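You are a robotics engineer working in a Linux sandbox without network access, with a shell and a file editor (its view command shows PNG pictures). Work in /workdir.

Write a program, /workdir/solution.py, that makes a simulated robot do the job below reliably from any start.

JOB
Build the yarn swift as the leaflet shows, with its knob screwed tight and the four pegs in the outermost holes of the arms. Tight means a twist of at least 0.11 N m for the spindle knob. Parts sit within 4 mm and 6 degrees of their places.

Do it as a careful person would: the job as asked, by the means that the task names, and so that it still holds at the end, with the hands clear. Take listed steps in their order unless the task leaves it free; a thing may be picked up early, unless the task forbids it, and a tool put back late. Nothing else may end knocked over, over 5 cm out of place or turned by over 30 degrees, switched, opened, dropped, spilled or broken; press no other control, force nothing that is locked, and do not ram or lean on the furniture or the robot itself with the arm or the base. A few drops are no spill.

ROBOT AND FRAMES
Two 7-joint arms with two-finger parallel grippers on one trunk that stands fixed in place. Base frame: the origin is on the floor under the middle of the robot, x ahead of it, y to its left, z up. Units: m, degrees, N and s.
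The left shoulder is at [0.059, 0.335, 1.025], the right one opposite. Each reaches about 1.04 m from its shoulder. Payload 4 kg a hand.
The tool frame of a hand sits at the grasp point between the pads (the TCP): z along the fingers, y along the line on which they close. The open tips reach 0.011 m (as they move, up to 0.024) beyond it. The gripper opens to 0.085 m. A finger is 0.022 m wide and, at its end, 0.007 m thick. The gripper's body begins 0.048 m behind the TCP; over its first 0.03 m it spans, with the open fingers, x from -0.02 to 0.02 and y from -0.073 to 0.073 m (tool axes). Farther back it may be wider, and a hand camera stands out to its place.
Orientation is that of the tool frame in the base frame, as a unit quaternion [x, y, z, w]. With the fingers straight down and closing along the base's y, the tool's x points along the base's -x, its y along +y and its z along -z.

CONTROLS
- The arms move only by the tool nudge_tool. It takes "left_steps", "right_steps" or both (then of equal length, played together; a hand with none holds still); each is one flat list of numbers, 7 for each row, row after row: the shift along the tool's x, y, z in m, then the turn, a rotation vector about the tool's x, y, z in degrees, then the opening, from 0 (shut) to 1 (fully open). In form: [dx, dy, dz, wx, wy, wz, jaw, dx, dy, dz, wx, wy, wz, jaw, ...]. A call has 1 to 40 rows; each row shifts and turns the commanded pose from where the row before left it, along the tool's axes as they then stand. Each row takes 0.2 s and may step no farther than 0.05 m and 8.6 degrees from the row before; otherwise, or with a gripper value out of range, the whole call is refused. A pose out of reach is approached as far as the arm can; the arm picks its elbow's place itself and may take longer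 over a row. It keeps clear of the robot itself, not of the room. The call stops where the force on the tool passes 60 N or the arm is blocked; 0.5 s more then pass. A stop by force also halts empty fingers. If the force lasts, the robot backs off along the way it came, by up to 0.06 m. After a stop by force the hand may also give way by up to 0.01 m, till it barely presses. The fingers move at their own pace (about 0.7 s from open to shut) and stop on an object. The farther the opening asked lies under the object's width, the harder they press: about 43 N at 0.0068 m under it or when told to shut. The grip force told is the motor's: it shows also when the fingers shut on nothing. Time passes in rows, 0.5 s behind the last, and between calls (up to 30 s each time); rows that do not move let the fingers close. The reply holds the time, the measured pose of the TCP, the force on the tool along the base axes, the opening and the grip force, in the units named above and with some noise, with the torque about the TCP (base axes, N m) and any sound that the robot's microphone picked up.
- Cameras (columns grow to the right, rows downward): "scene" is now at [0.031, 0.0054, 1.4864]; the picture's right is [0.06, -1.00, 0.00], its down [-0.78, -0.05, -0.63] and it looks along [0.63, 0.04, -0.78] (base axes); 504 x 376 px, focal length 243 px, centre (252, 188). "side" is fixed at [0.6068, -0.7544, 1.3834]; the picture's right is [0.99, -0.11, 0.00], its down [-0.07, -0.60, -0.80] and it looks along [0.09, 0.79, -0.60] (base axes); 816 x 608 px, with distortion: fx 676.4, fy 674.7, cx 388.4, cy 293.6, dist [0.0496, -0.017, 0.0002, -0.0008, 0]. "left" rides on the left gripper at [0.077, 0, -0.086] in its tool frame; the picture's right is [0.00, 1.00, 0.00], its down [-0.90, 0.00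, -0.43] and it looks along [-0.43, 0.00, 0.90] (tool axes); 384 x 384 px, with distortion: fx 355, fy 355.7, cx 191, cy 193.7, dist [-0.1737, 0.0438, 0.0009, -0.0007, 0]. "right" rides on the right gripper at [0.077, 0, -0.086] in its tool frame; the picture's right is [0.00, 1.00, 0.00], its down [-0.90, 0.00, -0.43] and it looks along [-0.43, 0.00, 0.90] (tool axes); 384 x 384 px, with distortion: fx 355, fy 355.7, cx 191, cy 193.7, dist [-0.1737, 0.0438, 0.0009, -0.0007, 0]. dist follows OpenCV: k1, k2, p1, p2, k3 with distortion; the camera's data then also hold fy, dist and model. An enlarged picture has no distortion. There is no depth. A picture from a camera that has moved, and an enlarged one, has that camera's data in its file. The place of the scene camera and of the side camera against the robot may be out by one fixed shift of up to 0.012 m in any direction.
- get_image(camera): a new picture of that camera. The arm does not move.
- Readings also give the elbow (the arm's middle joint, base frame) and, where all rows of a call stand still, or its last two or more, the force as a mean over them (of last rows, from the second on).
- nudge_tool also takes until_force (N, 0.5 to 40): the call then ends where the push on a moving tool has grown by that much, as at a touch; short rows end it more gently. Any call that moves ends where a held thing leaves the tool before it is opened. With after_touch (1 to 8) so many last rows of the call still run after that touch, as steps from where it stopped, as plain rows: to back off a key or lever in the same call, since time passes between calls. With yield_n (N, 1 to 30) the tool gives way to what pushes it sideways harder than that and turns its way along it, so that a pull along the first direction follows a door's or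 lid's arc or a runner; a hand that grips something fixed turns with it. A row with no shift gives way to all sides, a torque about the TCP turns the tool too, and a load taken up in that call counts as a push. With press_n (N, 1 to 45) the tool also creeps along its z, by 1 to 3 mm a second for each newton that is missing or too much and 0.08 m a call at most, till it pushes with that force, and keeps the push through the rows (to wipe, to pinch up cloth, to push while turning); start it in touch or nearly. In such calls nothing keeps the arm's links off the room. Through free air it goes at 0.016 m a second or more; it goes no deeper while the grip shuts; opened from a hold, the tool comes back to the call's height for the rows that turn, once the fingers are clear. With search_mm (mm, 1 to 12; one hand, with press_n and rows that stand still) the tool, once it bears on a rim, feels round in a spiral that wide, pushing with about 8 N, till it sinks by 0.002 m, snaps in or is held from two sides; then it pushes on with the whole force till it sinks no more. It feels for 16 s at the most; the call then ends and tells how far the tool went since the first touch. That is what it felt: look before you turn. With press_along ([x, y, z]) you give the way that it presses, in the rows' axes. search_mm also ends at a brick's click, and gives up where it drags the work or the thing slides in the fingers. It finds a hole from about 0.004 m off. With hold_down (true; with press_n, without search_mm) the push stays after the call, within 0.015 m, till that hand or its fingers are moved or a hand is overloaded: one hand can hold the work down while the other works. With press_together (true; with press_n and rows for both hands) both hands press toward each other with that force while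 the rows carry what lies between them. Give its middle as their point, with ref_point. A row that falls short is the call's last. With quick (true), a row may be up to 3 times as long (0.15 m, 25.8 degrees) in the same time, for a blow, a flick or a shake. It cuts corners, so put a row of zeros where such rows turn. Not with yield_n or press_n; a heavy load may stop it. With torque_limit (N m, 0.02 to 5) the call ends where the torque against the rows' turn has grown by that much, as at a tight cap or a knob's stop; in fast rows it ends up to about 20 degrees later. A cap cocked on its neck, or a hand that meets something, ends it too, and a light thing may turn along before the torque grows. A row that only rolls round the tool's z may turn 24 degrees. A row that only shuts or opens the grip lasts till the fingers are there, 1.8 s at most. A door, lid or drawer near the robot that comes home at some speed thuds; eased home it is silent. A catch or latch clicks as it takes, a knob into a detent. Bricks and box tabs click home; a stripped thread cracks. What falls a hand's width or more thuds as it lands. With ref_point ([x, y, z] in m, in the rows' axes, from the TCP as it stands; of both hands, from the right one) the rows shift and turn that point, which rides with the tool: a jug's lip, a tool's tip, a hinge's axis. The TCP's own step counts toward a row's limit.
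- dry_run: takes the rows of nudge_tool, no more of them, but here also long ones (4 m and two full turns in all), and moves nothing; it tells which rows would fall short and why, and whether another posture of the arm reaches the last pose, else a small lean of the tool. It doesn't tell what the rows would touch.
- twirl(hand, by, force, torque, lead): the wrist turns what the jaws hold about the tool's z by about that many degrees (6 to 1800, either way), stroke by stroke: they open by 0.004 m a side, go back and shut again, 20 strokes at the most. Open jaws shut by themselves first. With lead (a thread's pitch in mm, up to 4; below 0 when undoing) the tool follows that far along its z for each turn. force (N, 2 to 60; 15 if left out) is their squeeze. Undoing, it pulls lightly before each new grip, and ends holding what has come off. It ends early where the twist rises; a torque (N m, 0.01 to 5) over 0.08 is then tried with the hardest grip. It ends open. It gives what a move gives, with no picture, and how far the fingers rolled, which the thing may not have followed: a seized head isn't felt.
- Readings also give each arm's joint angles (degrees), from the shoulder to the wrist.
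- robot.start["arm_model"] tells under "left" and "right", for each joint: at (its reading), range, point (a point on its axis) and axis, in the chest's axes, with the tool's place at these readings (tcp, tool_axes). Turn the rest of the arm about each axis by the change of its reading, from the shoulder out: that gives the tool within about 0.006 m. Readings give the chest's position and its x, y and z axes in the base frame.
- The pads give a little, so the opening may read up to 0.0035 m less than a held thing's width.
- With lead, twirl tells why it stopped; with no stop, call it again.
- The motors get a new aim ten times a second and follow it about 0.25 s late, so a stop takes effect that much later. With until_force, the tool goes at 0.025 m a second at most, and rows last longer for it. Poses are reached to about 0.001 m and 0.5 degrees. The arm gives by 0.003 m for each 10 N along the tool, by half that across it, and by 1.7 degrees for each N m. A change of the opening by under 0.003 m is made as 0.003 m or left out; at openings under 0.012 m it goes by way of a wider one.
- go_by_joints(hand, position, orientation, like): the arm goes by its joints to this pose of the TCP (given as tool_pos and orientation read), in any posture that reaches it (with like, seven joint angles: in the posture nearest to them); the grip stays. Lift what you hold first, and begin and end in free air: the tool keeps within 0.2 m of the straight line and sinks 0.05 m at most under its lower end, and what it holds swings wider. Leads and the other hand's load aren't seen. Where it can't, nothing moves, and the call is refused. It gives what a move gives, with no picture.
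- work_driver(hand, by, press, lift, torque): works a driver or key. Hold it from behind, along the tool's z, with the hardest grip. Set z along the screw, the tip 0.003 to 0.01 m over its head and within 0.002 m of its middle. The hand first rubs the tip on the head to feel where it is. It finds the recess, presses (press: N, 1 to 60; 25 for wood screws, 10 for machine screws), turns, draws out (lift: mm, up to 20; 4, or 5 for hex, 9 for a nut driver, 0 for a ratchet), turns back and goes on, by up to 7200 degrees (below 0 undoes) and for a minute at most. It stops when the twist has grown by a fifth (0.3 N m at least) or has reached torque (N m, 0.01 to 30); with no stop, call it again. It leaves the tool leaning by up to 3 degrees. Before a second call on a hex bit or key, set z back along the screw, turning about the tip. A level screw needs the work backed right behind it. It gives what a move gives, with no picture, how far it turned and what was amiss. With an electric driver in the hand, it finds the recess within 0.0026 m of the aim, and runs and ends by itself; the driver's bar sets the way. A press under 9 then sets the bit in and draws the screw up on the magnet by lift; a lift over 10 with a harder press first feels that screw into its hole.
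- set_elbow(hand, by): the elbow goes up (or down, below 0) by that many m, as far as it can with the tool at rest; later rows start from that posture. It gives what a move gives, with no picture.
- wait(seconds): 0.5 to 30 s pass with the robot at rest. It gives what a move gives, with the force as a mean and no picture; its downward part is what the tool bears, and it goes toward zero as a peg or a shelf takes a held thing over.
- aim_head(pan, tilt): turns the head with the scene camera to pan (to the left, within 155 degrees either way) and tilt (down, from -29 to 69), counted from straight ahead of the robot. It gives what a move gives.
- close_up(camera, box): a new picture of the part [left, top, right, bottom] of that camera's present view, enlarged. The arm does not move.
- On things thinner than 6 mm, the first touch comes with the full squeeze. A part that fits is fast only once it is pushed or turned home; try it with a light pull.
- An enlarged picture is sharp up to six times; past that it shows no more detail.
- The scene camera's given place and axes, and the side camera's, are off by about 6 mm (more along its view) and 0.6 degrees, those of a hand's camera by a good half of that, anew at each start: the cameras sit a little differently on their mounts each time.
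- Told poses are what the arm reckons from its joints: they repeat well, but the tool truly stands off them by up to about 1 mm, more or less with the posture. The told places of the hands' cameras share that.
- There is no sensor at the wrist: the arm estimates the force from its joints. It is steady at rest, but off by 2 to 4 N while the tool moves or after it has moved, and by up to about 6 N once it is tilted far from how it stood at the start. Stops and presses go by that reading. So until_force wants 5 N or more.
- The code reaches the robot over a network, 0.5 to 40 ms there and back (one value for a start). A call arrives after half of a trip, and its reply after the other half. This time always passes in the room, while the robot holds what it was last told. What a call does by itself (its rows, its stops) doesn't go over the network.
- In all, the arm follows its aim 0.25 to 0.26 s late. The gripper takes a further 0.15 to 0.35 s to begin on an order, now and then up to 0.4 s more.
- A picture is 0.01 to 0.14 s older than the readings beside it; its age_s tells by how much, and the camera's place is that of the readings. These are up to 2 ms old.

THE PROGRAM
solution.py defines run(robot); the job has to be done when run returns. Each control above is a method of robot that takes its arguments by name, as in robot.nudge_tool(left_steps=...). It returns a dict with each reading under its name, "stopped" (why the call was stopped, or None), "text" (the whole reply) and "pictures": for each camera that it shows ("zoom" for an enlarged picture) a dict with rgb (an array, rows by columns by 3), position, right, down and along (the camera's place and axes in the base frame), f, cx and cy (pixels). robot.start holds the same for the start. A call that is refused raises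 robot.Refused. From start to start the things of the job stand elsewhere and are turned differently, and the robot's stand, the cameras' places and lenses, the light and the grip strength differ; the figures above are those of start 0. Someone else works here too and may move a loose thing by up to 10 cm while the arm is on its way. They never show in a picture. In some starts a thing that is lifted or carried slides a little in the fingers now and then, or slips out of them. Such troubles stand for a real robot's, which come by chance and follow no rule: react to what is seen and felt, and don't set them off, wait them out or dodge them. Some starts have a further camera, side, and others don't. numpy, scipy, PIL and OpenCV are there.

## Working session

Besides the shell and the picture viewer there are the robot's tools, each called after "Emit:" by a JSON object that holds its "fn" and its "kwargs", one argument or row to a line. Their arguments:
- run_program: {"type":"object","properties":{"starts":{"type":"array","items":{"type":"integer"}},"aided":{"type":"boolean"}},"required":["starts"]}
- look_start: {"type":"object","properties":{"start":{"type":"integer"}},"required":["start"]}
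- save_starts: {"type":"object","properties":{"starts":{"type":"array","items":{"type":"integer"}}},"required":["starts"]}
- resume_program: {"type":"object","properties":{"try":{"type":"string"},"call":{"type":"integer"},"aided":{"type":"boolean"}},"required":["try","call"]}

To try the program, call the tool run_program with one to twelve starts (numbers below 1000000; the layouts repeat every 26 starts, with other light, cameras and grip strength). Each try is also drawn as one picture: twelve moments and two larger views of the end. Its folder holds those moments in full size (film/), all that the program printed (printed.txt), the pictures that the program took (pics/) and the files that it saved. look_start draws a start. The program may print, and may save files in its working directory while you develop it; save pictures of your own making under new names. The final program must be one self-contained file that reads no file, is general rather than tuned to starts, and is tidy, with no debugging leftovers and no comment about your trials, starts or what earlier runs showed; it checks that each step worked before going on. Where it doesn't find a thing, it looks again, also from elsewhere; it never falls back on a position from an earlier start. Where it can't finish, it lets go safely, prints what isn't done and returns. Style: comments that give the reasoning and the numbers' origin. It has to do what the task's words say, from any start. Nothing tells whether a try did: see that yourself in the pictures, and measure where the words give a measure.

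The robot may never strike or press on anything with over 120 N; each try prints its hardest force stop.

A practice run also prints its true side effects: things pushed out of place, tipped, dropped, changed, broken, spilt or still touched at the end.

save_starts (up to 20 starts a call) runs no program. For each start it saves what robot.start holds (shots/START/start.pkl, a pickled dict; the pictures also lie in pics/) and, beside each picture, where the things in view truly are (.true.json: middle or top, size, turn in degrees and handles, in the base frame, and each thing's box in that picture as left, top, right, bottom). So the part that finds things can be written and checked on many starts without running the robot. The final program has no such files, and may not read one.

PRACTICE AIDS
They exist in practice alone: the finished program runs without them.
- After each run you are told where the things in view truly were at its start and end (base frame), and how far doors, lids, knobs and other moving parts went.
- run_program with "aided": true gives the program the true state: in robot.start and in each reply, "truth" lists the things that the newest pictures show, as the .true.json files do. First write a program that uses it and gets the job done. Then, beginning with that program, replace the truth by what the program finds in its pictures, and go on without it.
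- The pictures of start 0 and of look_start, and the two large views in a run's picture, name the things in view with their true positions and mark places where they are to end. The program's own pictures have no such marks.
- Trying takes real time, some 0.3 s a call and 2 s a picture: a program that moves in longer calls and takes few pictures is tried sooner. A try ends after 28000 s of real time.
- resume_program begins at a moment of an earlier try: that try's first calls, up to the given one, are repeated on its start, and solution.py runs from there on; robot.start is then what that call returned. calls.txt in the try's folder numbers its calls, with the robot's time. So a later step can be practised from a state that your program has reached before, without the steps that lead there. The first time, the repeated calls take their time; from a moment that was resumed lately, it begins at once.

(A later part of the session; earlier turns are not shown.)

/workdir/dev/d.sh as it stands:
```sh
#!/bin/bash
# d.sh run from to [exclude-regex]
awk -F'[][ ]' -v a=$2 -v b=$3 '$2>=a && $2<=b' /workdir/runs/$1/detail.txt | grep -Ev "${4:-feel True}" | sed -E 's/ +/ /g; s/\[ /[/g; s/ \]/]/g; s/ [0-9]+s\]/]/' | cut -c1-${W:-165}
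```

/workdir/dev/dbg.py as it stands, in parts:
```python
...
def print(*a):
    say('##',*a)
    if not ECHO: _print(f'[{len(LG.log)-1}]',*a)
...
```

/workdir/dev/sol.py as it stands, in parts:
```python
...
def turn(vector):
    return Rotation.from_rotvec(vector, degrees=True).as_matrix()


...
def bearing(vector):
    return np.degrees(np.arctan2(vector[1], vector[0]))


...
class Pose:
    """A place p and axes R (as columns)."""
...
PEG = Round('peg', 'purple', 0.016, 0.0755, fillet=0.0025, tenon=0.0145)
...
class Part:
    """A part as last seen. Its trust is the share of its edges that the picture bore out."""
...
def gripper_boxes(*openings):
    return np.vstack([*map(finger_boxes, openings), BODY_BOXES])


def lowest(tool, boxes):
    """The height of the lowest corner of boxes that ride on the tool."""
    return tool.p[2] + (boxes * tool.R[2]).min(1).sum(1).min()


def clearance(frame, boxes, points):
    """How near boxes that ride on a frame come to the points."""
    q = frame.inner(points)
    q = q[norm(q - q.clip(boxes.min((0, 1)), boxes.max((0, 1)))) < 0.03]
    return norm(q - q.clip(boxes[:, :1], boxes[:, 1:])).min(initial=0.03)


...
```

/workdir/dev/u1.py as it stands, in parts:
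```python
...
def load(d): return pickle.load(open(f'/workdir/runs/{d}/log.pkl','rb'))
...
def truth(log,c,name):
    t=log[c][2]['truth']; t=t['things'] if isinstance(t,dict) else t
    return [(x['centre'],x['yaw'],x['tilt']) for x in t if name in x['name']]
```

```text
truly, at the end (base frame, m): spindle foot middle [0.629, -0.03, 0.789], turned 90.0 degrees; cross foot middle [0.629, -0.03, 0.752], turned 0.0 degrees; spindle spacer middle [0.629, -0.03, 0.779], turned -164.0 degrees; nylon washer middle [0.629, -0.03, 0.797], turned -74.0 degrees; nylon washer middle [0.628, -0.031, 0.821], turned -134.0 degrees; swift arm middle [0.628, -0.03, 0.809], turned 44.0 degrees; swift arm middle [0.628, -0.03, 0.809], turned 136.0 degrees; yarn peg middle [1.334, -1.266, 0.008], turned 7.0 degrees; yarn peg middle [-0.075, -0.165, 0.008], turned 6.0 degrees; yarn peg middle [0.841, -0.2, 0.748], turned -3.0 degrees; yarn peg middle [0.516, 0.077, 0.847], turned 60.0 degrees; spindle knob middle [0.629, -0.03, 0.836], turned 118.0 degrees; peg board middle [0.7, -0.345, 0.751], turned -90.0 degrees; arm board middle [0.688, 0.236, 0.743], turned -90.0 degrees
drops {'topple': [0.9], 'washer': [0.0, 0.2]}
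[179] spacer: it is no longer where it was
[420] sound thud
[420] DROPPED at [ 0.75 -0.3   0.88]
[421] washer: it slipped out of the fingers
[806] sound thud, thud
[806] TOPPLED [ 0.81 -0.1   0.79]
[806] peg: toppled
[807] sound thud
[888]   fetch peg [835.1 -59.1 747.9] tilt 90.0 q 0.94 | err [ 3.1  6.9 -7.3] tilt 90 yaw 63
[909] peg: the fingers had no room to grip it
[946]   fetch peg [ 913.2 -251.7  748. ] tilt 90.0 q 0.91 | err [-0.8  7.3 -7.2] tilt 90 yaw 96
[950] peg: the fingers met something on their way down
[990]   fetch peg [ 912.7 -251.   747.9] tilt 90.0 q 0.92 | err [-1.3  8.  -7.3] tilt 90 yaw 96
[994] peg: the fingers met something on their way down
[1032]   fetch peg [834.4 -59.  749.1] tilt 90.0 q 0.96 | err [ 2.4  7.  -6.1] tilt 90 yaw 64
[1099] sound thud
[1104] peg: it is not on its seat
[1183]   fetch peg [ 912.4 -251.4  748.7] tilt 90.0 q 0.92 | err [-1.6  7.6 -6.5] tilt 90 yaw 96
[1192] peg: the fingers had no room to grip it
[1229]   fetch peg [ 865.5 -251.7  748. ] tilt 90.0 q 0.99 | err [-1.5  8.3 -7.2] tilt 90 yaw 95
[1238] peg: the fingers had no room to grip it
[1275]   fetch peg [ 865.2 -252.6  748.2] tilt 90.0 q 0.99 | err [-1.8  7.4 -7.1] tilt 90 yaw 95
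[1284] peg: the fingers had no room to grip it
[1321]   fetch peg [ 868.9 -250.3  748. ] tilt 90.0 q 1.00 | err [-1.1  7.7 -7.3] tilt 90 yaw 95
[1330] peg: the fingers had no room to grip it
[1367]   fetch peg [ 868.7 -250.4  748.1] tilt 90.0 q 1.00 | err [-1.3  7.6 -7.2] tilt 90 yaw 95
[1376] peg: the fingers had no room to grip it
[1413]   fetch peg [ 872.3 -217.4  748. ] tilt 90.0 q 1.00 | err [-0.7  7.6 -7.2] tilt 90 yaw 91
[1420] peg: the fingers had no room to grip it
[1459]   fetch peg [ 871.9 -217.   748.2] tilt 90.0 q 1.00 | err [-1.1  8.  -7.1] tilt 90 yaw 91
[1466] peg: the fingers had no room to grip it
[1466] Gave up at: peg. Not built in: 3 x peg.
calls 1471 clock 2212.6 cpu 95

start 52: the program ran to its end; ended at 916 s after 716 calls; force stops 0; side effects: none; picture: runs/045_start52/film.png
truly, at the start (base frame, m): spindle foot middle [0.678, -0.037, 0.789], turned 156.0 degrees; cross foot middle [0.69, 0.225, 0.758], turned 1.0 degrees; spindle spacer middle [0.536, -0.324, 0.755], turned 141.0 degrees; nylon washer middle [0.735, -0.335, 0.757], turned -90.0 degrees; nylon washer middle [0.795, -0.335, 0.757], turned -90.0 degrees; swift arm middle [0.688, 0.293, 0.755], turned 1.0 degrees; swift arm middle [0.687, 0.359, 0.755], turned 1.0 degrees; yarn peg middle [0.615, -0.255, 0.792], turned -90.0 degrees; yarn peg middle [0.672, -0.255, 0.792], turned -90.0 degrees; yarn peg middle [0.729, -0.255, 0.792], turned -90.0 degrees; yarn peg middle [0.786, -0.255, 0.792], turned -90.0 degrees; spindle knob middle [0.672, -0.335, 0.757], turned 0.0 degrees; arm board middle [0.688, 0.293, 0.743], turned -89.0 degrees; peg board middle [0.7, -0.295, 0.751], turned -90.0 degrees
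truly, at the end (base frame, m): spindle foot middle [0.634, -0.031, 0.789], turned -90.0 degrees; cross foot middle [0.634, -0.031, 0.752], turned 0.0 degrees; spindle spacer middle [0.634, -0.031, 0.779], turned 140.0 degrees; nylon washer middle [0.634, -0.031, 0.797], turned -105.0 degrees; nylon washer middle [0.707, -0.166, 0.743], turned -96.0 degrees; swift arm middle [0.634, -0.031, 0.809], turned -45.0 degrees; swift arm middle [0.634, -0.031, 0.809], turned 45.0 degrees; yarn peg middle [0.615, -0.255, 0.792], turned -90.0 degrees; yarn peg middle [0.672, -0.255, 0.792], turned -90.0 degrees; yarn peg middle [0.729, -0.255, 0.792], turned -90.0 degrees; yarn peg middle [0.786, -0.255, 0.792], turned -90.0 degrees; spindle knob middle [0.672, -0.335, 0.757], turned 0.0 degrees; arm board middle [0.688, 0.293, 0.743], turned -89.0 degrees; peg board middle [0.7, -0.295, 0.751], turned -90.0 degrees
drops {'topple': [0.08], 'washer': [0.0, 0.49]}
[349] sound thud
[349] DROPPED at [ 0.71 -0.18  0.88]
[350] washer: it slipped out of the fingers
[387] washer: the fingers did not close on it
[388] washer: stopped in row 3 (right hand): the held thing left the tool; the commanded pose is now the measured one
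[424] washer: it is no longer where it was
[460] washer: it is no longer where it was
[496] washer: it is no longer where it was
[532] washer: it is no longer where it was
[568] washer: it is no longer where it was
[604] washer: it is no longer where it was
[640] washer: it is no longer where it was
[676] washer: it is no longer where it was
[712] washer: it is no longer where it was
[712] Gave up at: washer. Not built in: 1 x washer, 1 x knob, 4 x peg.
calls 717 clock 915.8 cpu 61

start 53: the program ran to its end; ended at 4531 s after 3162 calls; force stops 0; side effects: ys peg3 on the floor; ys peg4 on the floor; picture: runs/045_start53/film.png
truly, at the start (base frame, m): spindle foot middle [0.683, 0.073, 0.789], turned -27.0 degrees; cross foot middle [0.692, 0.223, 0.758], turned -3.0 degrees; spindle spacer middle [0.535, -0.236, 0.755], turned -93.0 degrees; nylon washer middle [0.742, -0.338, 0.757], turned -91.0 degrees; nylon washer middle [0.802, -0.339, 0.757], turned -91.0 degrees; swift arm middle [0.695, 0.291, 0.755], turned -3.0 degrees; swift arm middle [0.699, 0.357, 0.755], turned -3.0 degrees; yarn peg middle [0.623, -0.257, 0.792], turned -91.0 degrees; yarn peg middle [0.68, -0.258, 0.792], turned -91.0 degrees; yarn peg middle [0.737, -0.258, 0.792], turned -91.0 degrees; yarn peg middle [0.794, -0.259, 0.792], turned -91.0 degrees; spindle knob middle [0.541, -0.328, 0.751], turned -79.0 degrees; peg board middle [0.707, -0.298, 0.751], turned -91.0 degrees; arm board middle [0.695, 0.291, 0.743], turned -93.0 degrees
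truly, at the end (base frame, m): spindle foot middle [0.583, -0.005, 0.789], turned -86.0 degrees; cross foot middle [0.583, -0.005, 0.752], turned 5.0 degrees; spindle spacer middle [0.583, -0.005, 0.779], turned -71.0 degrees; nylon washer middle [0.583, -0.005, 0.797], turned -71.0 degrees; nylon washer middle [0.583, -0.005, 0.821], turned -167.0 degrees; swift arm middle [0.582, -0.005, 0.809], turned 47.0 degrees; swift arm middle [0.582, -0.005, 0.808], turned 139.0 degrees; yarn peg middle [0.688, 0.109, 0.848], turned 133.0 degrees; yarn peg middle [0.465, 0.097, 0.846], turned 150.0 degrees; yarn peg middle [0.524, 0.41, 0.008], turned 4.0 degrees; yarn peg middle [0.451, 0.35, 0.008], turned -160.0 degrees; spindle knob middle [0.583, -0.005, 0.836], turned -74.0 degrees; arm board middle [0.695, 0.291, 0.743], turned -93.0 degrees; peg board middle [0.707, -0.298, 0.751], turned -91.0 degrees
drops {'topple': [0.2], 'washer': [0.0, 0.27]}
[47] spindle foot: there is no room on the table
[358] DROPPED at [ 0.75 -0.25  0.88]
[359] washer: it slipped out of the fingers
[587] TOPPLED [ 0.81 -0.01  0.79]
[587] peg: toppled
[720]   fetch peg [780.7 -45.9 749.5] tilt 90.0 q 1.00 | err [-5.3 -6.9 -5.7] tilt 90 yaw -121
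[727] peg: the fingers had no room to grip it
[771]   fetch peg [785.4 -49.5 749. ] tilt 90.0 q 0.99 | err [-5.6 -6.5 -6.2] tilt 90 yaw -125
[792] peg: the fingers had no room to grip it
[920]   fetch peg [784.5 -49.6 749. ] tilt 90.0 q 1.00 | err [-6.5 -6.6 -6.2] tilt 90 yaw -125
[986] sound thud, thud
[987] sound thud, thud
[992] peg: it is not on its seat
[1044] sound thud
[1050] sound thud
[1068]   fetch peg [ 885.2 -163.3  748.8] tilt 90.0 q 0.96 | err [ 1.2  6.7 -6.5] tilt 90 yaw 73
[1077] peg: the fingers had no room to grip it
[1101]   fetch peg [ 815.  -140.6  748.6] tilt 90.0 q 1.00 | err [ 1.   7.4 -6.7] tilt 90 yaw 72
[1330]   fetch peg [663.8 310.1 752.9] tilt 90.0 q 0.99 | err [-0.2 -6.9 -8.4] tilt 90 yaw -87
[1548] peg: it is nowhere to be seen
[1708] peg: it is nowhere to be seen
[1838] peg: it is nowhere to be seen
[1998] peg: it is nowhere to be seen
[2128] peg: it is nowhere to be seen
[2288] peg: it is nowhere to be seen
[2418] peg: it is nowhere to be seen
[2578] peg: it is nowhere to be seen
[2708] peg: it is nowhere to be seen
[2868] peg: it is nowhere to be seen
[2998] peg: it is nowhere to be seen
[3158] peg: it is nowhere to be seen
[3158] Gave up at: peg. Not built in: 2 x peg.
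calls 3163 clock 4531.1 cpu 171

start 54: the program ran to its end; ended at 2729 s after 1856 calls; force stops 0; side effects: none; picture: runs/045_start54/film.png
truly, at the start (base frame, m): spindle foot middle [0.707, -0.089, 0.789], turned 108.0 degrees; cross foot middle [0.705, 0.182, 0.758], turned 0.0 degrees; spindle spacer middle [0.538, -0.291, 0.755], turned -19.0 degrees; nylon washer middle [0.735, -0.385, 0.757], turned -90.0 degrees; nylon washer middle [0.795, -0.385, 0.757], turned -90.0 degrees; swift arm middle [0.705, 0.25, 0.755], turned 0.0 degrees; swift arm middle [0.705, 0.316, 0.755], turned 0.0 degrees; yarn peg middle [0.615, -0.305, 0.792], turned -90.0 degrees; yarn peg middle [0.672, -0.305, 0.792], turned -90.0 degrees; yarn peg middle [0.729, -0.305, 0.792], turned -90.0 degrees; yarn peg middle [0.786, -0.305, 0.792], turned -90.0 degrees; spindle knob middle [0.672, -0.385, 0.757], turned 0.0 degrees; arm board middle [0.705, 0.25, 0.743], turned -90.0 degrees; peg board middle [0.7, -0.345, 0.751], turned -90.0 degrees
truly, at the end (base frame, m): spindle foot middle [0.61, -0.022, 0.789], turned 88.0 degrees; cross foot middle [0.61, -0.023, 0.752], turned -2.0 degrees; spindle spacer middle [0.61, -0.023, 0.779], turned -17.0 degrees; nylon washer middle [0.61, -0.023, 0.797], turned -77.0 degrees; nylon washer middle [0.609, -0.022, 0.821], turned 70.0 degrees; swift arm middle [0.61, -0.021, 0.809], turned 132.0 degrees; swift arm middle [0.61, -0.021, 0.809], turned -137.0 degrees; yarn peg middle [0.506, 0.095, 0.848], turned 101.0 degrees; yarn peg middle [0.723, 0.085, 0.847], turned -46.0 degrees; yarn peg middle [0.497, -0.128, 0.849], turned -71.0 degrees; yarn peg middle [0.713, -0.137, 0.848], turned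 -109.0 degrees; spindle knob middle [0.61, -0.022, 0.836], turned -116.0 degrees; peg board middle [0.7, -0.345, 0.751], turned -90.0 degrees; arm board middle [0.705, 0.25, 0.743], turned -90.0 degrees
drops {'peg': [0.0, 0.0, 0.74, 0.24], 'knob': [0.62]}
[404] DROPPED at [ 0.64 -0.15  0.9 ]
[405] knob: it slipped out of the fingers
[423]   fetch knob [ 718.3 -153.1  754.6] tilt 0.0 q 0.94 | err [-0.7  0.9  3.6] tilt 180 yaw 44
[444] knob: the fingers had no room to grip it
[465]   fetch knob [ 718.3 -153.1  751. ] tilt 0.0 q 1.00 | err [-0.7  0.9 -0. ] tilt 180 yaw 35
[561] knob: it cannot be brought to its place
[884] sound thud
[884] DROPPED at [ 0.73 -0.18  0.92]
[885] peg: it slipped out of the fingers
[930]   fetch peg [ 688.6 -130.7  748.3] tilt 90.0 q 0.93 | err [-6.4  5.3 -7. ] tilt 90 yaw 140
[949] peg: the fingers had no room to grip it
[1035] DROPPED at [ 0.72 -0.26  0.87]
[1036] peg: it slipped out of the fingers
[1079]   fetch peg [ 698.7 -199.2  748.6] tilt 90.0 q 0.94 | err [-2.3  8.8 -6.6] tilt 90 yaw 106
[1215]   fetch peg [ 690.6 -128.3  748.9] tilt 90.0 q 0.94 | err [-6.4  5.7 -6.4] tilt 90 yaw 141
[1236] peg: the fingers had no room to grip it
[1310]   fetch peg [ 689.9 -128.3  748.6] tilt 90.0 q 0.97 | err [-7.1  5.7 -6.6] tilt 90 yaw 141
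[1319] peg: the fingers had no room to grip it
[1368]   fetch peg [ 701.5 -113.9  748.4] tilt 90.0 q 0.93 | err [-6.5  6.1 -6.8] tilt 90 yaw 141
[1389] peg: the fingers had no room to grip it
[1439]   fetch peg [ 700.8 -114.3  748. ] tilt 90.0 q 0.95 | err [-7.2  5.7 -7.3] tilt 90 yaw 141
[1479] peg: the fingers had no room to grip it
[1644] peg: it is nowhere to be seen
[1720]   fetch peg [ 700.8 -113.9  748.1] tilt 90.0 q 0.90 | err [-7.2  6.1 -7.2] tilt 90 yaw 141
[1855] The swift is built.
calls 1857 clock 2728.7 cpu 122

start 55: the program ran to its end; ended at 1807 s after 1277 calls; force stops 0; side effects: ys base on the floor; ys arm1 on the floor; ys arm2 on the floor; ys washer2 on the floor; ys knob on the floor; ys peg1 on the floor; picture: runs/045_start55/film.png
truly, at the start (base frame, m): spindle foot middle [0.704, 0.076, 0.789], turned -174.0 degrees; cross foot middle [0.697, 0.218, 0.758], turned -3.0 degrees; spindle spacer middle [0.544, -0.336, 0.755], turned -43.0 degrees; nylon washer middle [0.735, -0.335, 0.757], turned -90.0 degrees; nylon washer middle [0.795, -0.335, 0.757], turned -90.0 degrees; swift arm middle [0.701, 0.285, 0.755], turned -3.0 degrees; swift arm middle [0.705, 0.351, 0.755], turned -3.0 degrees; yarn peg middle [0.615, -0.255, 0.792], turned -90.0 degrees; yarn peg middle [0.672, -0.255, 0.792], turned -90.0 degrees; yarn peg middle [0.729, -0.255, 0.792], turned -90.0 degrees; yarn peg middle [0.786, -0.255, 0.792], turned -90.0 degrees; spindle knob middle [0.534, -0.259, 0.751], turned 159.0 degrees; arm board middle [0.701, 0.285, 0.743], turned -93.0 degrees
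truly, at the end (base frame, m): spindle foot middle [0.217, 0.288, 0.059], turned -52.0 degrees; cross foot middle [0.207, 0.288, 0.093], turned -140.0 degrees; spindle spacer middle [0.214, 0.288, 0.067], turned -87.0 degrees; nylon washer middle [0.218, 0.288, 0.05], turned 4.0 degrees; nylon washer middle [0.224, 0.289, 0.027], turned -121.0 degrees; swift arm middle [0.221, 0.288, 0.038], turned 136.0 degrees; swift arm middle [0.221, 0.288, 0.038], turned 47.0 degrees; yarn peg middle [-0.527, 0.194, 0.008], turned -159.0 degrees; yarn peg middle [0.799, 0.005, 0.748], turned -10.0 degrees; yarn peg middle [0.777, -0.024, 0.748], turned -10.0 degrees; yarn peg middle [0.546, -0.21, 0.785], turned -82.0 degrees; spindle knob middle [0.228, 0.289, 0.013], turned 60.0 degrees; peg board middle [0.7, -0.295, 0.751], turned -90.0 degrees; arm board middle [0.742, 0.378, 0.743], turned -117.0 degrees
drops {'topple': [0.58], 'washer': [0.0, 0.45]}
[301] sound thud
[301] arm: it slipped out of the fingers
[339] arm: it is no longer where it was
[434] sound thud
[434] DROPPED at [ 0.71 -0.18  0.88]
[435] washer: it slipped out of the fingers
[732] TOPPLED [ 0.8  -0.08  0.79]
[732] peg: toppled
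[786] sound thud, thud
[835] peg: the swift is no longer where it was
[868]   fetch peg [777.  -16.5 748.6] tilt 90.0 q 0.99 | err [ 0.   7.5 -6.7] tilt 90 yaw 80
[880] peg: it is no longer where it was
[904]   fetch peg [776.9 -16.6 748.6] tilt 90.0 q 1.00 | err [-0.1  7.4 -6.6] tilt 90 yaw 80
[916] peg: it is no longer where it was
[940]   fetch peg [796.3  -1.8 748.5] tilt 90.0 q 0.98 | err [-2.7 -6.8 -6.8] tilt 90 yaw -100
[952] peg: it is no longer where it was
[976]   fetch peg [796.2  -1.7 748.7] tilt 90.0 q 0.98 | err [-2.8 -6.7 -6.6] tilt 90 yaw -100
[988] peg: it is no longer where it was
[1038] peg: the swift is no longer where it was
[1071]   fetch peg [777.2 -16.7 747.9] tilt 90.0 q 0.88 | err [ 0.2  7.3 -7.3] tilt 90 yaw 80
[1083] peg: it is no longer where it was
[1134] peg: the swift is no longer where it was
[1194] peg: the swift is no longer where it was
[1227]   fetch peg [796.5  -1.6 748.4] tilt 90.0 q 0.97 | err [-2.5 -6.6 -6.8] tilt 90 yaw -100
[1239] peg: it is no longer where it was
[1263]   fetch peg [796.5  -1.8 748.3] tilt 90.0 q 0.98 | err [-2.5 -6.8 -7. ] tilt 90 yaw -100
[1275] peg: it is no longer where it was
[1275] Gave up at: peg. Not built in: 4 x peg.
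calls 1278 clock 1807.2 cpu 86

start 56: the program ran to its end; ended at 2302 s after 1584 calls; force stops 0; side effects: none; picture: runs/045_start56/film.png
truly, at the start (base frame, m): spindle foot middle [0.691, -0.011, 0.789], turned 120.0 degrees; cross foot middle [0.695, 0.236, 0.758], turned 1.0 degrees; spindle spacer middle [0.66, -0.32, 0.761], turned 98.0 degrees; nylon washer middle [0.735, -0.335, 0.757], turned -90.0 degrees; nylon washer middle [0.795, -0.335, 0.757], turned -90.0 degrees; swift arm middle [0.694, 0.304, 0.755], turned 1.0 degrees; swift arm middle [0.692, 0.37, 0.755], turned 1.0 degrees; yarn peg middle [0.615, -0.255, 0.792], turned -90.0 degrees; yarn peg middle [0.672, -0.255, 0.792], turned -90.0 degrees; yarn peg middle [0.729, -0.255, 0.792], turned -90.0 degrees; yarn peg middle [0.786, -0.255, 0.792], turned -90.0 degrees; spindle knob middle [0.539, -0.286, 0.751], turned 77.0 degrees; peg board middle [0.7, -0.295, 0.751], turned -90.0 degrees
truly, at the end (base frame, m): spindle foot middle [0.632, -0.029, 0.789], turned 91.0 degrees; cross foot middle [0.632, -0.029, 0.752], turned 1.0 degrees; spindle spacer middle [0.631, -0.029, 0.779], turned 46.0 degrees; nylon washer middle [0.631, -0.029, 0.797], turned -74.0 degrees; nylon washer middle [0.632, -0.029, 0.821], turned 105.0 degrees; swift arm middle [0.633, -0.029, 0.809], turned -134.0 degrees; swift arm middle [0.633, -0.029, 0.809], turned -46.0 degrees; yarn peg middle [-0.321, 1.307, 0.008], turned -87.0 degrees; yarn peg middle [0.741, 0.081, 0.847], turned 157.0 degrees; yarn peg middle [0.731, -0.146, 0.748], turned -146.0 degrees; yarn peg middle [0.92, -0.023, 0.748], turned -4.0 degrees; spindle knob middle [0.632, -0.029, 0.836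], turned 7.0 degrees; arm board middle [0.694, 0.304, 0.743], turned -89.0 degrees; peg board middle [0.7, -0.295, 0.751], turned -90.0 degrees
was
[836] DROPPED at [ 0.72 -0.24  0.87]
[837] peg: it slipped out of the fingers
[898] DROPPED at [ 0.76 -0.2   0.87]
[899] peg: it slipped out of the fingers
[944]   fetch peg [ 805.  -146.8  748.3] tilt 90.0 q 1.00 | err [ 2.   7.2 -7. ] tilt 90 yaw 65
[963] peg: the fingers had no room to grip it
[1007]   fetch peg [ 805.3 -146.6  748.3] tilt 90.0 q 1.00 | err [ 2.3  7.4 -6.9] tilt 90 yaw 65
[1089] sound thud, thud, thud, thud
[1098] peg: it is not on its seat
[1138]   fetch peg [880.7  20.9 749.7] tilt 90.0 q 0.97 | err [-3.3 -8.1 -5.5] tilt 90 yaw -103
[1145] peg: the fingers had no room to grip it
[1173]   fetch peg [835.9  45.7 748.2] tilt 90.0 q 0.96 | err [-4.1 -6.3 -7. ] tilt 90 yaw -116
[1250]   fetch peg [918.9 -30.3 748. ] tilt 90.0 q 0.84 | err [-1.1 -7.3 -7.2] tilt 90 yaw -94
[1254] peg: the fingers met something on their way down
[1291]   fetch peg [919.7 -30.  748.1] tilt 90.0 q 0.85 | err [-0.3 -7.  -7.1] tilt 90 yaw -94
[1291] peg: the fingers had no room to grip it
[1320]   fetch peg [918.8 -30.  748.2] tilt 90.0 q 0.87 | err [-1.2 -7.  -7.1] tilt 90 yaw -93
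[1320] peg: the fingers had no room to grip it
[1349]   fetch peg [918.7 -29.9 748.2] tilt 90.0 q 0.91 | err [-1.3 -6.9 -7.1] tilt 90 yaw -93
[1349] peg: the fingers had no room to grip it
[1378]   fetch peg [918.7 -30.1 748.2] tilt 90.0 q 0.90 | err [-1.3 -7.1 -7. ] tilt 90 yaw -93
[1378] peg: the fingers had no room to grip it
[1407]   fetch peg [918.9 -29.9 748.1] tilt 90.0 q 0.85 | err [-1.1 -6.9 -7.2] tilt 90 yaw -94
[1407] peg: the fingers had no room to grip it
[1436]   fetch peg [919.1 -30.2 748.1] tilt 90.0 q 0.88 | err [-0.9 -7.2 -7.1] tilt 90 yaw -94
[1436] peg: the fingers had no room to grip it
[1465]   fetch peg [919.5 -30.  748.7] tilt 90.0 q 0.86 | err [-0.5 -7.  -6.5] tilt 90 yaw -93
[1465] peg: the fingers had no room to grip it
[1494]   fetch peg [919.4 -30.1 748.6] tilt 90.0 q 0.87 | err [-0.6 -7.1 -6.7] tilt 90 yaw -93
[1494] peg: the fingers had no room to grip it
[1523]   fetch peg [918.8 -30.  748. ] tilt 90.0 q 0.87 | err [-1.2 -7.  -7.2] tilt 90 yaw -94
[1523] peg: the fingers had no room to grip it
[1552]   fetch peg [918.7 -30.1 748.4] tilt 90.0 q 0.87 | err [-1.3 -7.1 -6.9] tilt 90 yaw -93
[1552] peg: the fingers had no room to grip it
[1581]   fetch peg [919.7 -30.2 748.3] tilt 90.0 q 0.85 | err [-0.3 -7.2 -6.9] tilt 90 yaw -93
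[1581] peg: the fingers had no room to grip it
[1581] Gave up at: peg. Not built in: 3 x peg.
calls 1585 clock 2301.8 cpu 109
```

```bash
cd /workdir; dev/d.sh 045_start56 1040 1092 "dry:" | cut -c1-170; python3 dev/show.py 045_start56 -l 1066:1092 | grep -v close_up | cut -c1-170
```

```text
[1040] put down peg [750.7 135.1 749.2] tilt 90.0 q 1.00 | err [-0.3 7.1 -8.] tilt 90
[1044] plan peg [750.7 135.1 749.2] tilt 90.0 q 1.00 | err [-0.3 7.1 -8.] tilt 90 ('left', -90, 50, np.float64(0.036), '->', 90, -40)
[1053] plan peg [757.3 136. 747.8] tilt 90.0 q 0.82 | err [0.3 8. -7.5] tilt 90 ('left', -89, 50, np.float64(0.036), '->', 90, -40)
[1056] feel True [-0.1 -0.1 -0.1] F [-0.2, -0.2, 3.5]
[1060] hold peg [756.7 135.8 787.9] tilt 88.2 q 0.94 | err [-0.3 7.8 -7.3] tilt 90 in hand [1.77 -0.03 28.76]
[1067] hold peg [685.9 -146.9 888.5] tilt 1.7 q 0.87 | err [-0.1 -1.9 0.3] tilt 0 in hand [-0.09 -0.01 30.63]
[1070] hold peg [641.9 -146.4 887.8] tilt 1.7 q 0.89 | err [-0.1 -1.4 -0.5] tilt 0 in hand [-0.1 -0.01 30.6]
[1070] target arm [634.3 -27.8 808.6] tilt 0.1 q 0.95 yaw -78.1 | err [0.3 0.2 -0.4] tilt 0 yaw 102.0
[1073] lined: true peg - hole [-0.23 1.61 4.] tilt 2 | mouth err [0.11 0.2 -0.15]
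[1074] rocked 0.5 mm q 0.89
[1075] feel True [0.3 -0.1 0.3] F [-0.8, 2.1, 1.5]
[1076] rocked 0.1 mm q 0.92
[1077] feel True [0. -0.2 0.6] F [-0.1, 1.4, 1.4]
[1078] rocked 0.3 mm q 0.95
[1079] feel True [-0.1 -0.2 -0.5] F [0.3, 1.1, 2.3]
[1080] rocked 0.4 mm q 0.96
[1081] feel True [0.1 -0.4 0.4] F [0.9, 1.1, 2.5]
[1082] rocked -0.6 mm q 0.99
[1083] feel True [0.1 -0.4 0.5] F [0.9, 1.1, 2.0]
[1084] rocked -2.7 mm q 0.95
[1086] release at [0.667, -0.178, 0.848] 2
[1089] SOUND thud, thud, thud, thud
1068 nudge_tool left 1599.1 [0.642, -0.1275, 0.9118] 0.0156 [0.2, 1.4, -0.1] {'left_steps': 9}  []
1071 nudge_tool left 1600.6 [0.6655, -0.1606, 0.8981] 0.0156 [-0.6, 0.2, 2.0] {'left_steps': 4}  []
1072 nudge_tool left 1601.7 [0.6664, -0.1604, 0.8981] 0.0156 [-1.0, -0.3, 2.1] {'left_steps': 3}  []
1075 nudge_tool left 1603.6 [0.6673, -0.1601, 0.8913] 0.0156 [-0.8, 2.1, 1.5] {'left_steps': 6, 'until_force': 6}  []
1077 nudge_tool left 1605.2 [0.667, -0.1602, 0.8876] 0.0156 [-0.1, 1.4, 1.4] {'left_steps': 5, 'until_force': 6}  []
1079 nudge_tool left 1606.8 [0.6669, -0.1602, 0.8825] 0.0156 [0.3, 1.1, 2.3] {'left_steps': 5, 'until_force': 6}  []
1081 nudge_tool left 1608.4 [0.6671, -0.1604, 0.8784] 0.0156 [0.9, 1.1, 2.5] {'left_steps': 5, 'until_force': 6}  []
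1083 nudge_tool left 1609.8 [0.6671, -0.1604, 0.8765] 0.0156 [0.9, 1.1, 2.0] {'left_steps': 4, 'until_force': 6}  []
1085 nudge_tool left 1611.4 [0.667, -0.1603, 0.8792] 0.0156 [0.3, 0.8, 1.0] {'left_steps': 5}  []
1087 nudge_tool left 1612.6 [0.6671, -0.1602, 0.8793] 0.0323 [0.4, 0.8, 1.1] {'left_steps': 1}  []
1088 nudge_tool left 1614.1 [0.6671, -0.1599, 0.9289] 0.0323 [-1.3, 0.6, 1.1] {'left_steps': 5}  []
1089 nudge_tool left 1619.7 [0.5797, 0.4001, 1.0301] 0.0323 [0.8, -1.3, 0.0] {'left_steps': 25}  []
1090 nudge_tool right 1620.9 [0.5795, -0.4003, 1.0295] 0.0323 [0.1, 0.6, -0.2] {'right_steps': 3}  []
1091 go_by_joints right 1621.7 [0.5795, -0.4003, 1.0295] 0.0323 [0.1, 0.4, -0.3] {'position': [0.58, -0.4, 1.03]}  []
1092 nudge_tool right 1625.2 [0.6332, -0.1572, 0.964] 0.0323 [0.6, 1.4, 0.9] {'right_steps': 15}  []
```

View /workdir/pics/m.png

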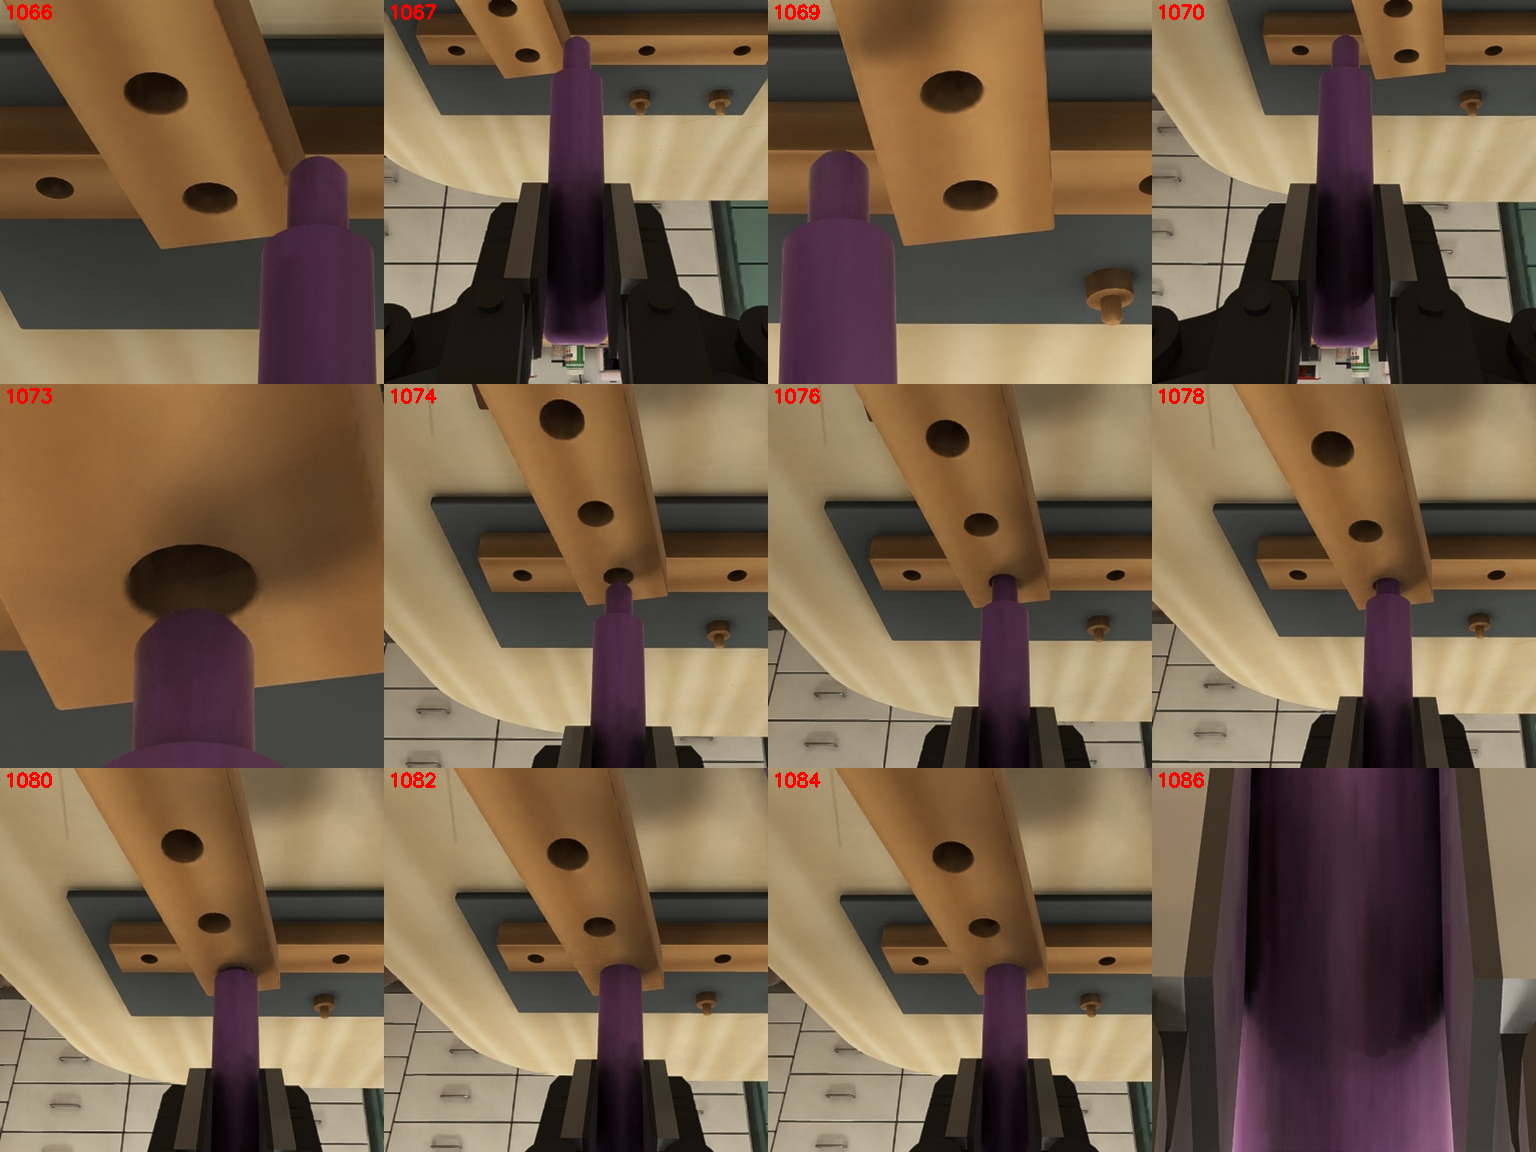

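```bash
cd /workdir/dev && cat > y7.py <<'E'
from u6 import *
def path(log,c):
    n,kw,r=log[c]; h='left' if 'left_steps' in kw else 'right'; k=c-1
    while h+'_tool_pos' not in log[k][2]: k-=1
    q=log[k][2]; pose=Pose(q[h+'_tool_pos'],Rotation.from_quat(q[h+'_orientation']).as_matrix()); out=[pose]
    for row in np.reshape(kw[h+'_steps'],(-1,7)): pose=pose*Pose(row[:3],turn(row[3:6])); out.append(pose)
    return h,out,q[h+'_opening']
def tp(log,c):
    while not (log[c][0]=='close_up' and 'truth' in log[c][2]): c-=1
    return truth(log,c,'yarn peg')
if __name__=='__main__':
    run,c=sys.argv[1],int(sys.argv[2]); log=load(run); h,ps,o=path(log,c); print(h,tp(log,c))
    pegs=[Part(PEG,Pose(np.array(t[0])+.00725*Z)) for t in tp(log,c)]; pts=np.vstack([p.points for p in pegs])
    for p in ps: print(p.p*1000,'az %.0f lean %.0f'%(bearing(np.cross(Z,p.R[:,1])),np.degrees(np.arcsin(p.R[2,0]))),'clear %.0f'%(1000*clearance(p,gripper_boxes(o),pts)),'lowest %.0f'%(1000*lowest(p,gripper_boxes(o))))
    print(log[c][2][h+'_joint angles'],log[c-1][2].get(h+'_joint angles'),log[c-1][2].get(h+'_elbow'),log[c][2]['clock'],log[c-1][2].get('clock'))
E
python3 y7.py 045_start56 1089; for a in "44 1053" "48 1986" "51 1099" "53 986" "55 786" "51 806"; do set -- $a; python3 show.py 045_start$1 -l $(($2-2)):$2 | cut -c1-150; echo; done
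```

```text
left [([0.602, 0.123, 0.848], 34.0, 0), ([0.786, 0.004, 0.846], 12.0, 0), ([0.731, -0.146, 0.748], -146.0, 90), ([0.667, -0.178, 0.848], -15.0, 2)]
[ 667.1 -159.9  928.9] az 90 lean -40 clear 16 lowest 904
[ 667.09 -159.94  938.91] az 90 lean -40 clear 24 lowest 914
[ 667.09 -159.94  938.91] az 90 lean -40 clear 24 lowest 914
[ 661.92 -126.97  939.09] az 85 lean -36 clear 30 lowest 913
[656.84 -94.09 939.22] az 80 lean -33 clear 30 lowest 912
[651.64 -61.16 939.35] az 75 lean -29 clear 30 lowest 911
[646.52 -28.22 939.46] az 70 lean -25 clear 30 lowest 910
[641.45   4.73 939.66] az 64 lean -21 clear 30 lowest 910
[636.27  37.66 939.76] az 59 lean -17 clear 30 lowest 910
[631.11  70.61 939.92] az 53 lean -13 clear 30 lowest 910
[626.03 103.54 940.09] az 48 lean -9 clear 20 lowest 911
[620.87 136.45 940.23] az 42 lean -5 clear 22 lowest 912
[615.76 169.39 940.33] az 36 lean -1 clear 30 lowest 912
[610.62 202.37 940.52] az 31 lean 3 clear 30 lowest 912
[605.49 235.3  940.67] az 25 lean 7 clear 30 lowest 912
[600.3  268.23 940.76] az 20 lean 11 clear 30 lowest 913
[595.23 301.14 940.93] az 15 lean 15 clear 30 lowest 913
[590.08 334.11 941.07] az 10 lean 19 clear 30 lowest 914
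[584.91 367.05 941.16] az 5 lean 22 clear 30 lowest 915
[579.75 399.98 941.37] az -0 lean 25 clear 30 lowest 916
[579.75 399.98 941.37] az -0 lean 25 clear 30 lowest 916
[579.77 399.87 971.7 ] az -0 lean 25 clear 30 lowest 946
[ 579.79  399.76 1002.03] az -0 lean 25 clear 30 lowest 976
[ 579.86  399.55 1032.27] az -0 lean 25 clear 30 lowest 1007
[ 579.86  399.55 1032.27] az -0 lean 25 clear 30 lowest 1007
[ 579.86  399.55 1032.27] az -0 lean 25 clear 30 lowest 1007
[-33.4, 17.1, -30.0, 97.4, 8.4, 43.0, 1.7] [21.0, 61.7, -15.4, 40.6, -24.4, 62.0, -107.6] [0.4071, 0.2029, 1.2259] 1619.7 1614.1
1051 nudge_tool right 1574.9 [0.5869, -0.1843, 0.8771] 0.0323 [-1.2, 0.5, -0.5] {'right_steps': 1}  []
1052 nudge_tool right 1576.4 [0.5867, -0.1842, 0.927] 0.0323 [-1.2, 0.0, -0.7] {'right_steps': 5}  []
1053 nudge_tool right 1581.0 [0.5477, -0.1416, 0.9695] 0.0323 [0.9, 2.3, -2.6] {'right_steps': 20}  []

1984 close_up left 0.0 None None None {'box': [150, 256, 234, 340]}  []
1985 nudge_tool left 2819.6 [0.5788, -0.1763, 0.8816] 0.0326 [-0.7, 0.3, 0.9] {'left_steps': 1}  []
1986 nudge_tool left 2821.1 [0.5791, -0.1764, 0.9311] 0.0326 [-1.7, -0.7, -0.2] {'left_steps': 5}  []

1097 close_up right 0.0 None None None {'box': [154, 255, 225, 326]}  []
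1098 nudge_tool right 1626.7 [0.7203, -0.1688, 0.8783] 0.0316 [-0.5, -0.6, 1.7] {'right_steps': 1}  []
1099 nudge_tool right 1628.2 [0.7198, -0.1692, 0.9279] 0.0316 [1.3, -1.0, -2.0] {'right_steps': 5}  []

984 nudge_tool right 1457.1 [0.6978, -0.1288, 0.8787] 0.0156 [-0.1, -1.1, 0.4] {'right_steps': 5}  []
985 close_up right 0.0 None None None {'box': [148, 255, 222, 329]}  []
986 nudge_tool right 1458.2 [0.6977, -0.1287, 0.8791] 0.0325 [-0.3, -1.1, 1.0] {'right_steps': 1}  []

784 nudge_tool left 1178.7 [0.572, -0.0809, 0.8778] 0.0463 [1.6, 0.7, 1.9] {'left_steps': 3}  []
785 go_by_joints left 1179.4 [0.572, -0.0809, 0.8778] 0.0463 [1.5, 0.8, 1.9] {'position': [0.572, -0.081, 0.878]}  []
786 nudge_tool left 1184.7 [0.5801, 0.3994, 1.0304] 0.0463 [2.8, 0.0, 1.1] {'left_steps': 24}  []

804 close_up right 0.0 None None None {'box': [154, 255, 225, 326]}  []
805 nudge_tool right 1222.7 [0.8047, -0.0947, 0.824] 0.0316 [-0.1, 0.1, 1.6] {'right_steps': 1}  []
806 nudge_tool right 1224.2 [0.8054, -0.0941, 0.8741] 0.0316 [0.7, 1.1, -0.9] {'right_steps': 5}  []
```

```bash
cd /workdir && dev/d.sh 045_start53 960 990 "dry:|feel True" | cut -c1-150; echo; dev/d.sh 045_start51 1075 1104 "dry:|feel True" | cut -c1-150; echo; dev/d.sh 045_start48 1960 1990 "dry:|feel True" | cut -c1-150; echo;  dev/d.sh 045_start44 1028 1057 "dry:|feel True" | cut -c1-150
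```

```text
[966] hold peg [675.1 -150.9 888.3] tilt 1.9 q 0.89 | err [0.1 0.1 0.] tilt 1 in hand [2.34 -0.14 28.37]
[969] hold peg [718.6 -151.4 888.8] tilt 2.3 q 0.90 | err [-0.4 -0.4 -0.4] tilt 1 in hand [2.51 -0.09 28.23]
[969] target arm [588. -4.5 809.2] tilt 0.1 q 0.90 yaw 135.2 | err [-1. 0.5 0.2] tilt 0 yaw -134.0
[972] lined: true peg - hole [-0.6 0.6 5.] tilt 3 | mouth err [-0.66 0.89 0.39]
[973] rocked 0.7 mm q 0.90
[975] rocked 1.0 mm q 0.85
[977] rocked 0.0 mm q 0.92
[979] rocked -0.0 mm q 0.95
[981] rocked -0.0 mm q 0.93
[983] rocked 2.4 mm q 0.94
[985] release at [0.698, -0.114, 0.848] 3
[986] SOUND thud, thud
[987] SOUND thud, thud

[1080] hold peg [696.9 -189.3 887.7] tilt 2.0 q 0.88 | err [-0.1 0.7 0.5] tilt 1 in hand [2.18 0.09 28.52]
[1083] hold peg [740.6 -189.1 887.6] tilt 2.1 q 0.87 | err [-0.4 0.9 0.4] tilt 1 in hand [2.24 0.11 28.47]
[1083] target arm [628.5 -28.8 809.4] tilt 0.4 q 0.88 yaw 126.6 | err [-0.5 0.2 0.4] tilt 0 yaw -142.0
[1086] lined: true peg - hole [-0.11 0.4 3.] tilt 1 | mouth err [0.75 1.03 -0.62]
[1087] rocked 0.6 mm q 0.81
[1089] rocked -0.4 mm q 0.80
[1091] rocked -0.2 mm q 0.81
[1093] rocked 0.5 mm q 0.77
[1095] rocked 0.8 mm q 0.76
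[1097] release at [0.72, -0.154, 0.847] 1
[1099] SOUND thud
[1104] inspect peg [722.2 -152.1 855.8] tilt 3.2 q 0.00 | err [-16.8 -14.1 1.6] tilt 0
[1104] == confirm peg False
[1104] ## peg: it is not on its seat

[1967] hold peg [601.8 -159.4 887.5] tilt 0.3 q 0.90 | err [-1.2 -1.4 1.3] tilt 1 in hand [2.58 -0.06 29.37]
[1970] hold peg [558.9 -148.1 887.3] tilt 0.4 q 0.91 | err [-1.1 -1.1 1.] tilt 1 in hand [2.8 -0.06 29.18]
[1970] target arm [629.9 -45.8 808.5] tilt 0.6 q 0.96 yaw 69.3 | err [-0.1 -1.8 -0.5] tilt 0 yaw -22.0
[1973] lined: true peg - hole [1.55 -1.3 4.] tilt 2 | mouth err [0.72 -1.96 1.08]
[1974] rocked -0.3 mm q 0.94
[1976] rocked 0.2 mm q 0.90
[1978] rocked 0.3 mm q 0.99
[1980] rocked 0.1 mm q 1.00
[1982] rocked 1.8 mm q 1.00
[1984] release at [0.576, -0.19, 0.848] 2
[1986] SOUND thud

[1033] hold peg [575.6 -209.8 888.7] tilt 0.7 q 0.92 | err [-1.4 1.2 0.4] tilt 1 in hand [0.73 0.15 28.93]
[1036] hold peg [613.2 -187.9 888.7] tilt 1.6 q 0.94 | err [-0.8 2.1 0.4] tilt 1 in hand [0.5 0.12 29.1]
[1036] target arm [636.3 -23.5 808.7] tilt 0.2 q 0.81 yaw -112.4 | err [0.3 0.5 -0.3] tilt 0 yaw 68.0
[1039] lined: true peg - hole [0.06 -1.29 4.] tilt 3 | mouth err [-0.7 0.98 0.26]
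[1040] rocked -0.8 mm q 0.88
[1042] rocked -0.1 mm q 0.85
[1044] rocked 0.0 mm q 0.90
[1046] rocked 0.1 mm q 0.90
[1048] rocked -1.8 mm q 0.92
[1050] release at [0.578, -0.169, 0.848] 3
[1053] SOUND thud, thud, thud
[1057] inspect peg [579.4 -175.2 856.3] tilt 13.5 q 0.00 | err [-4.6 -74.2 24.] tilt 90
[1057] == confirm peg False
[1057] ## peg: it is not on its seat
```

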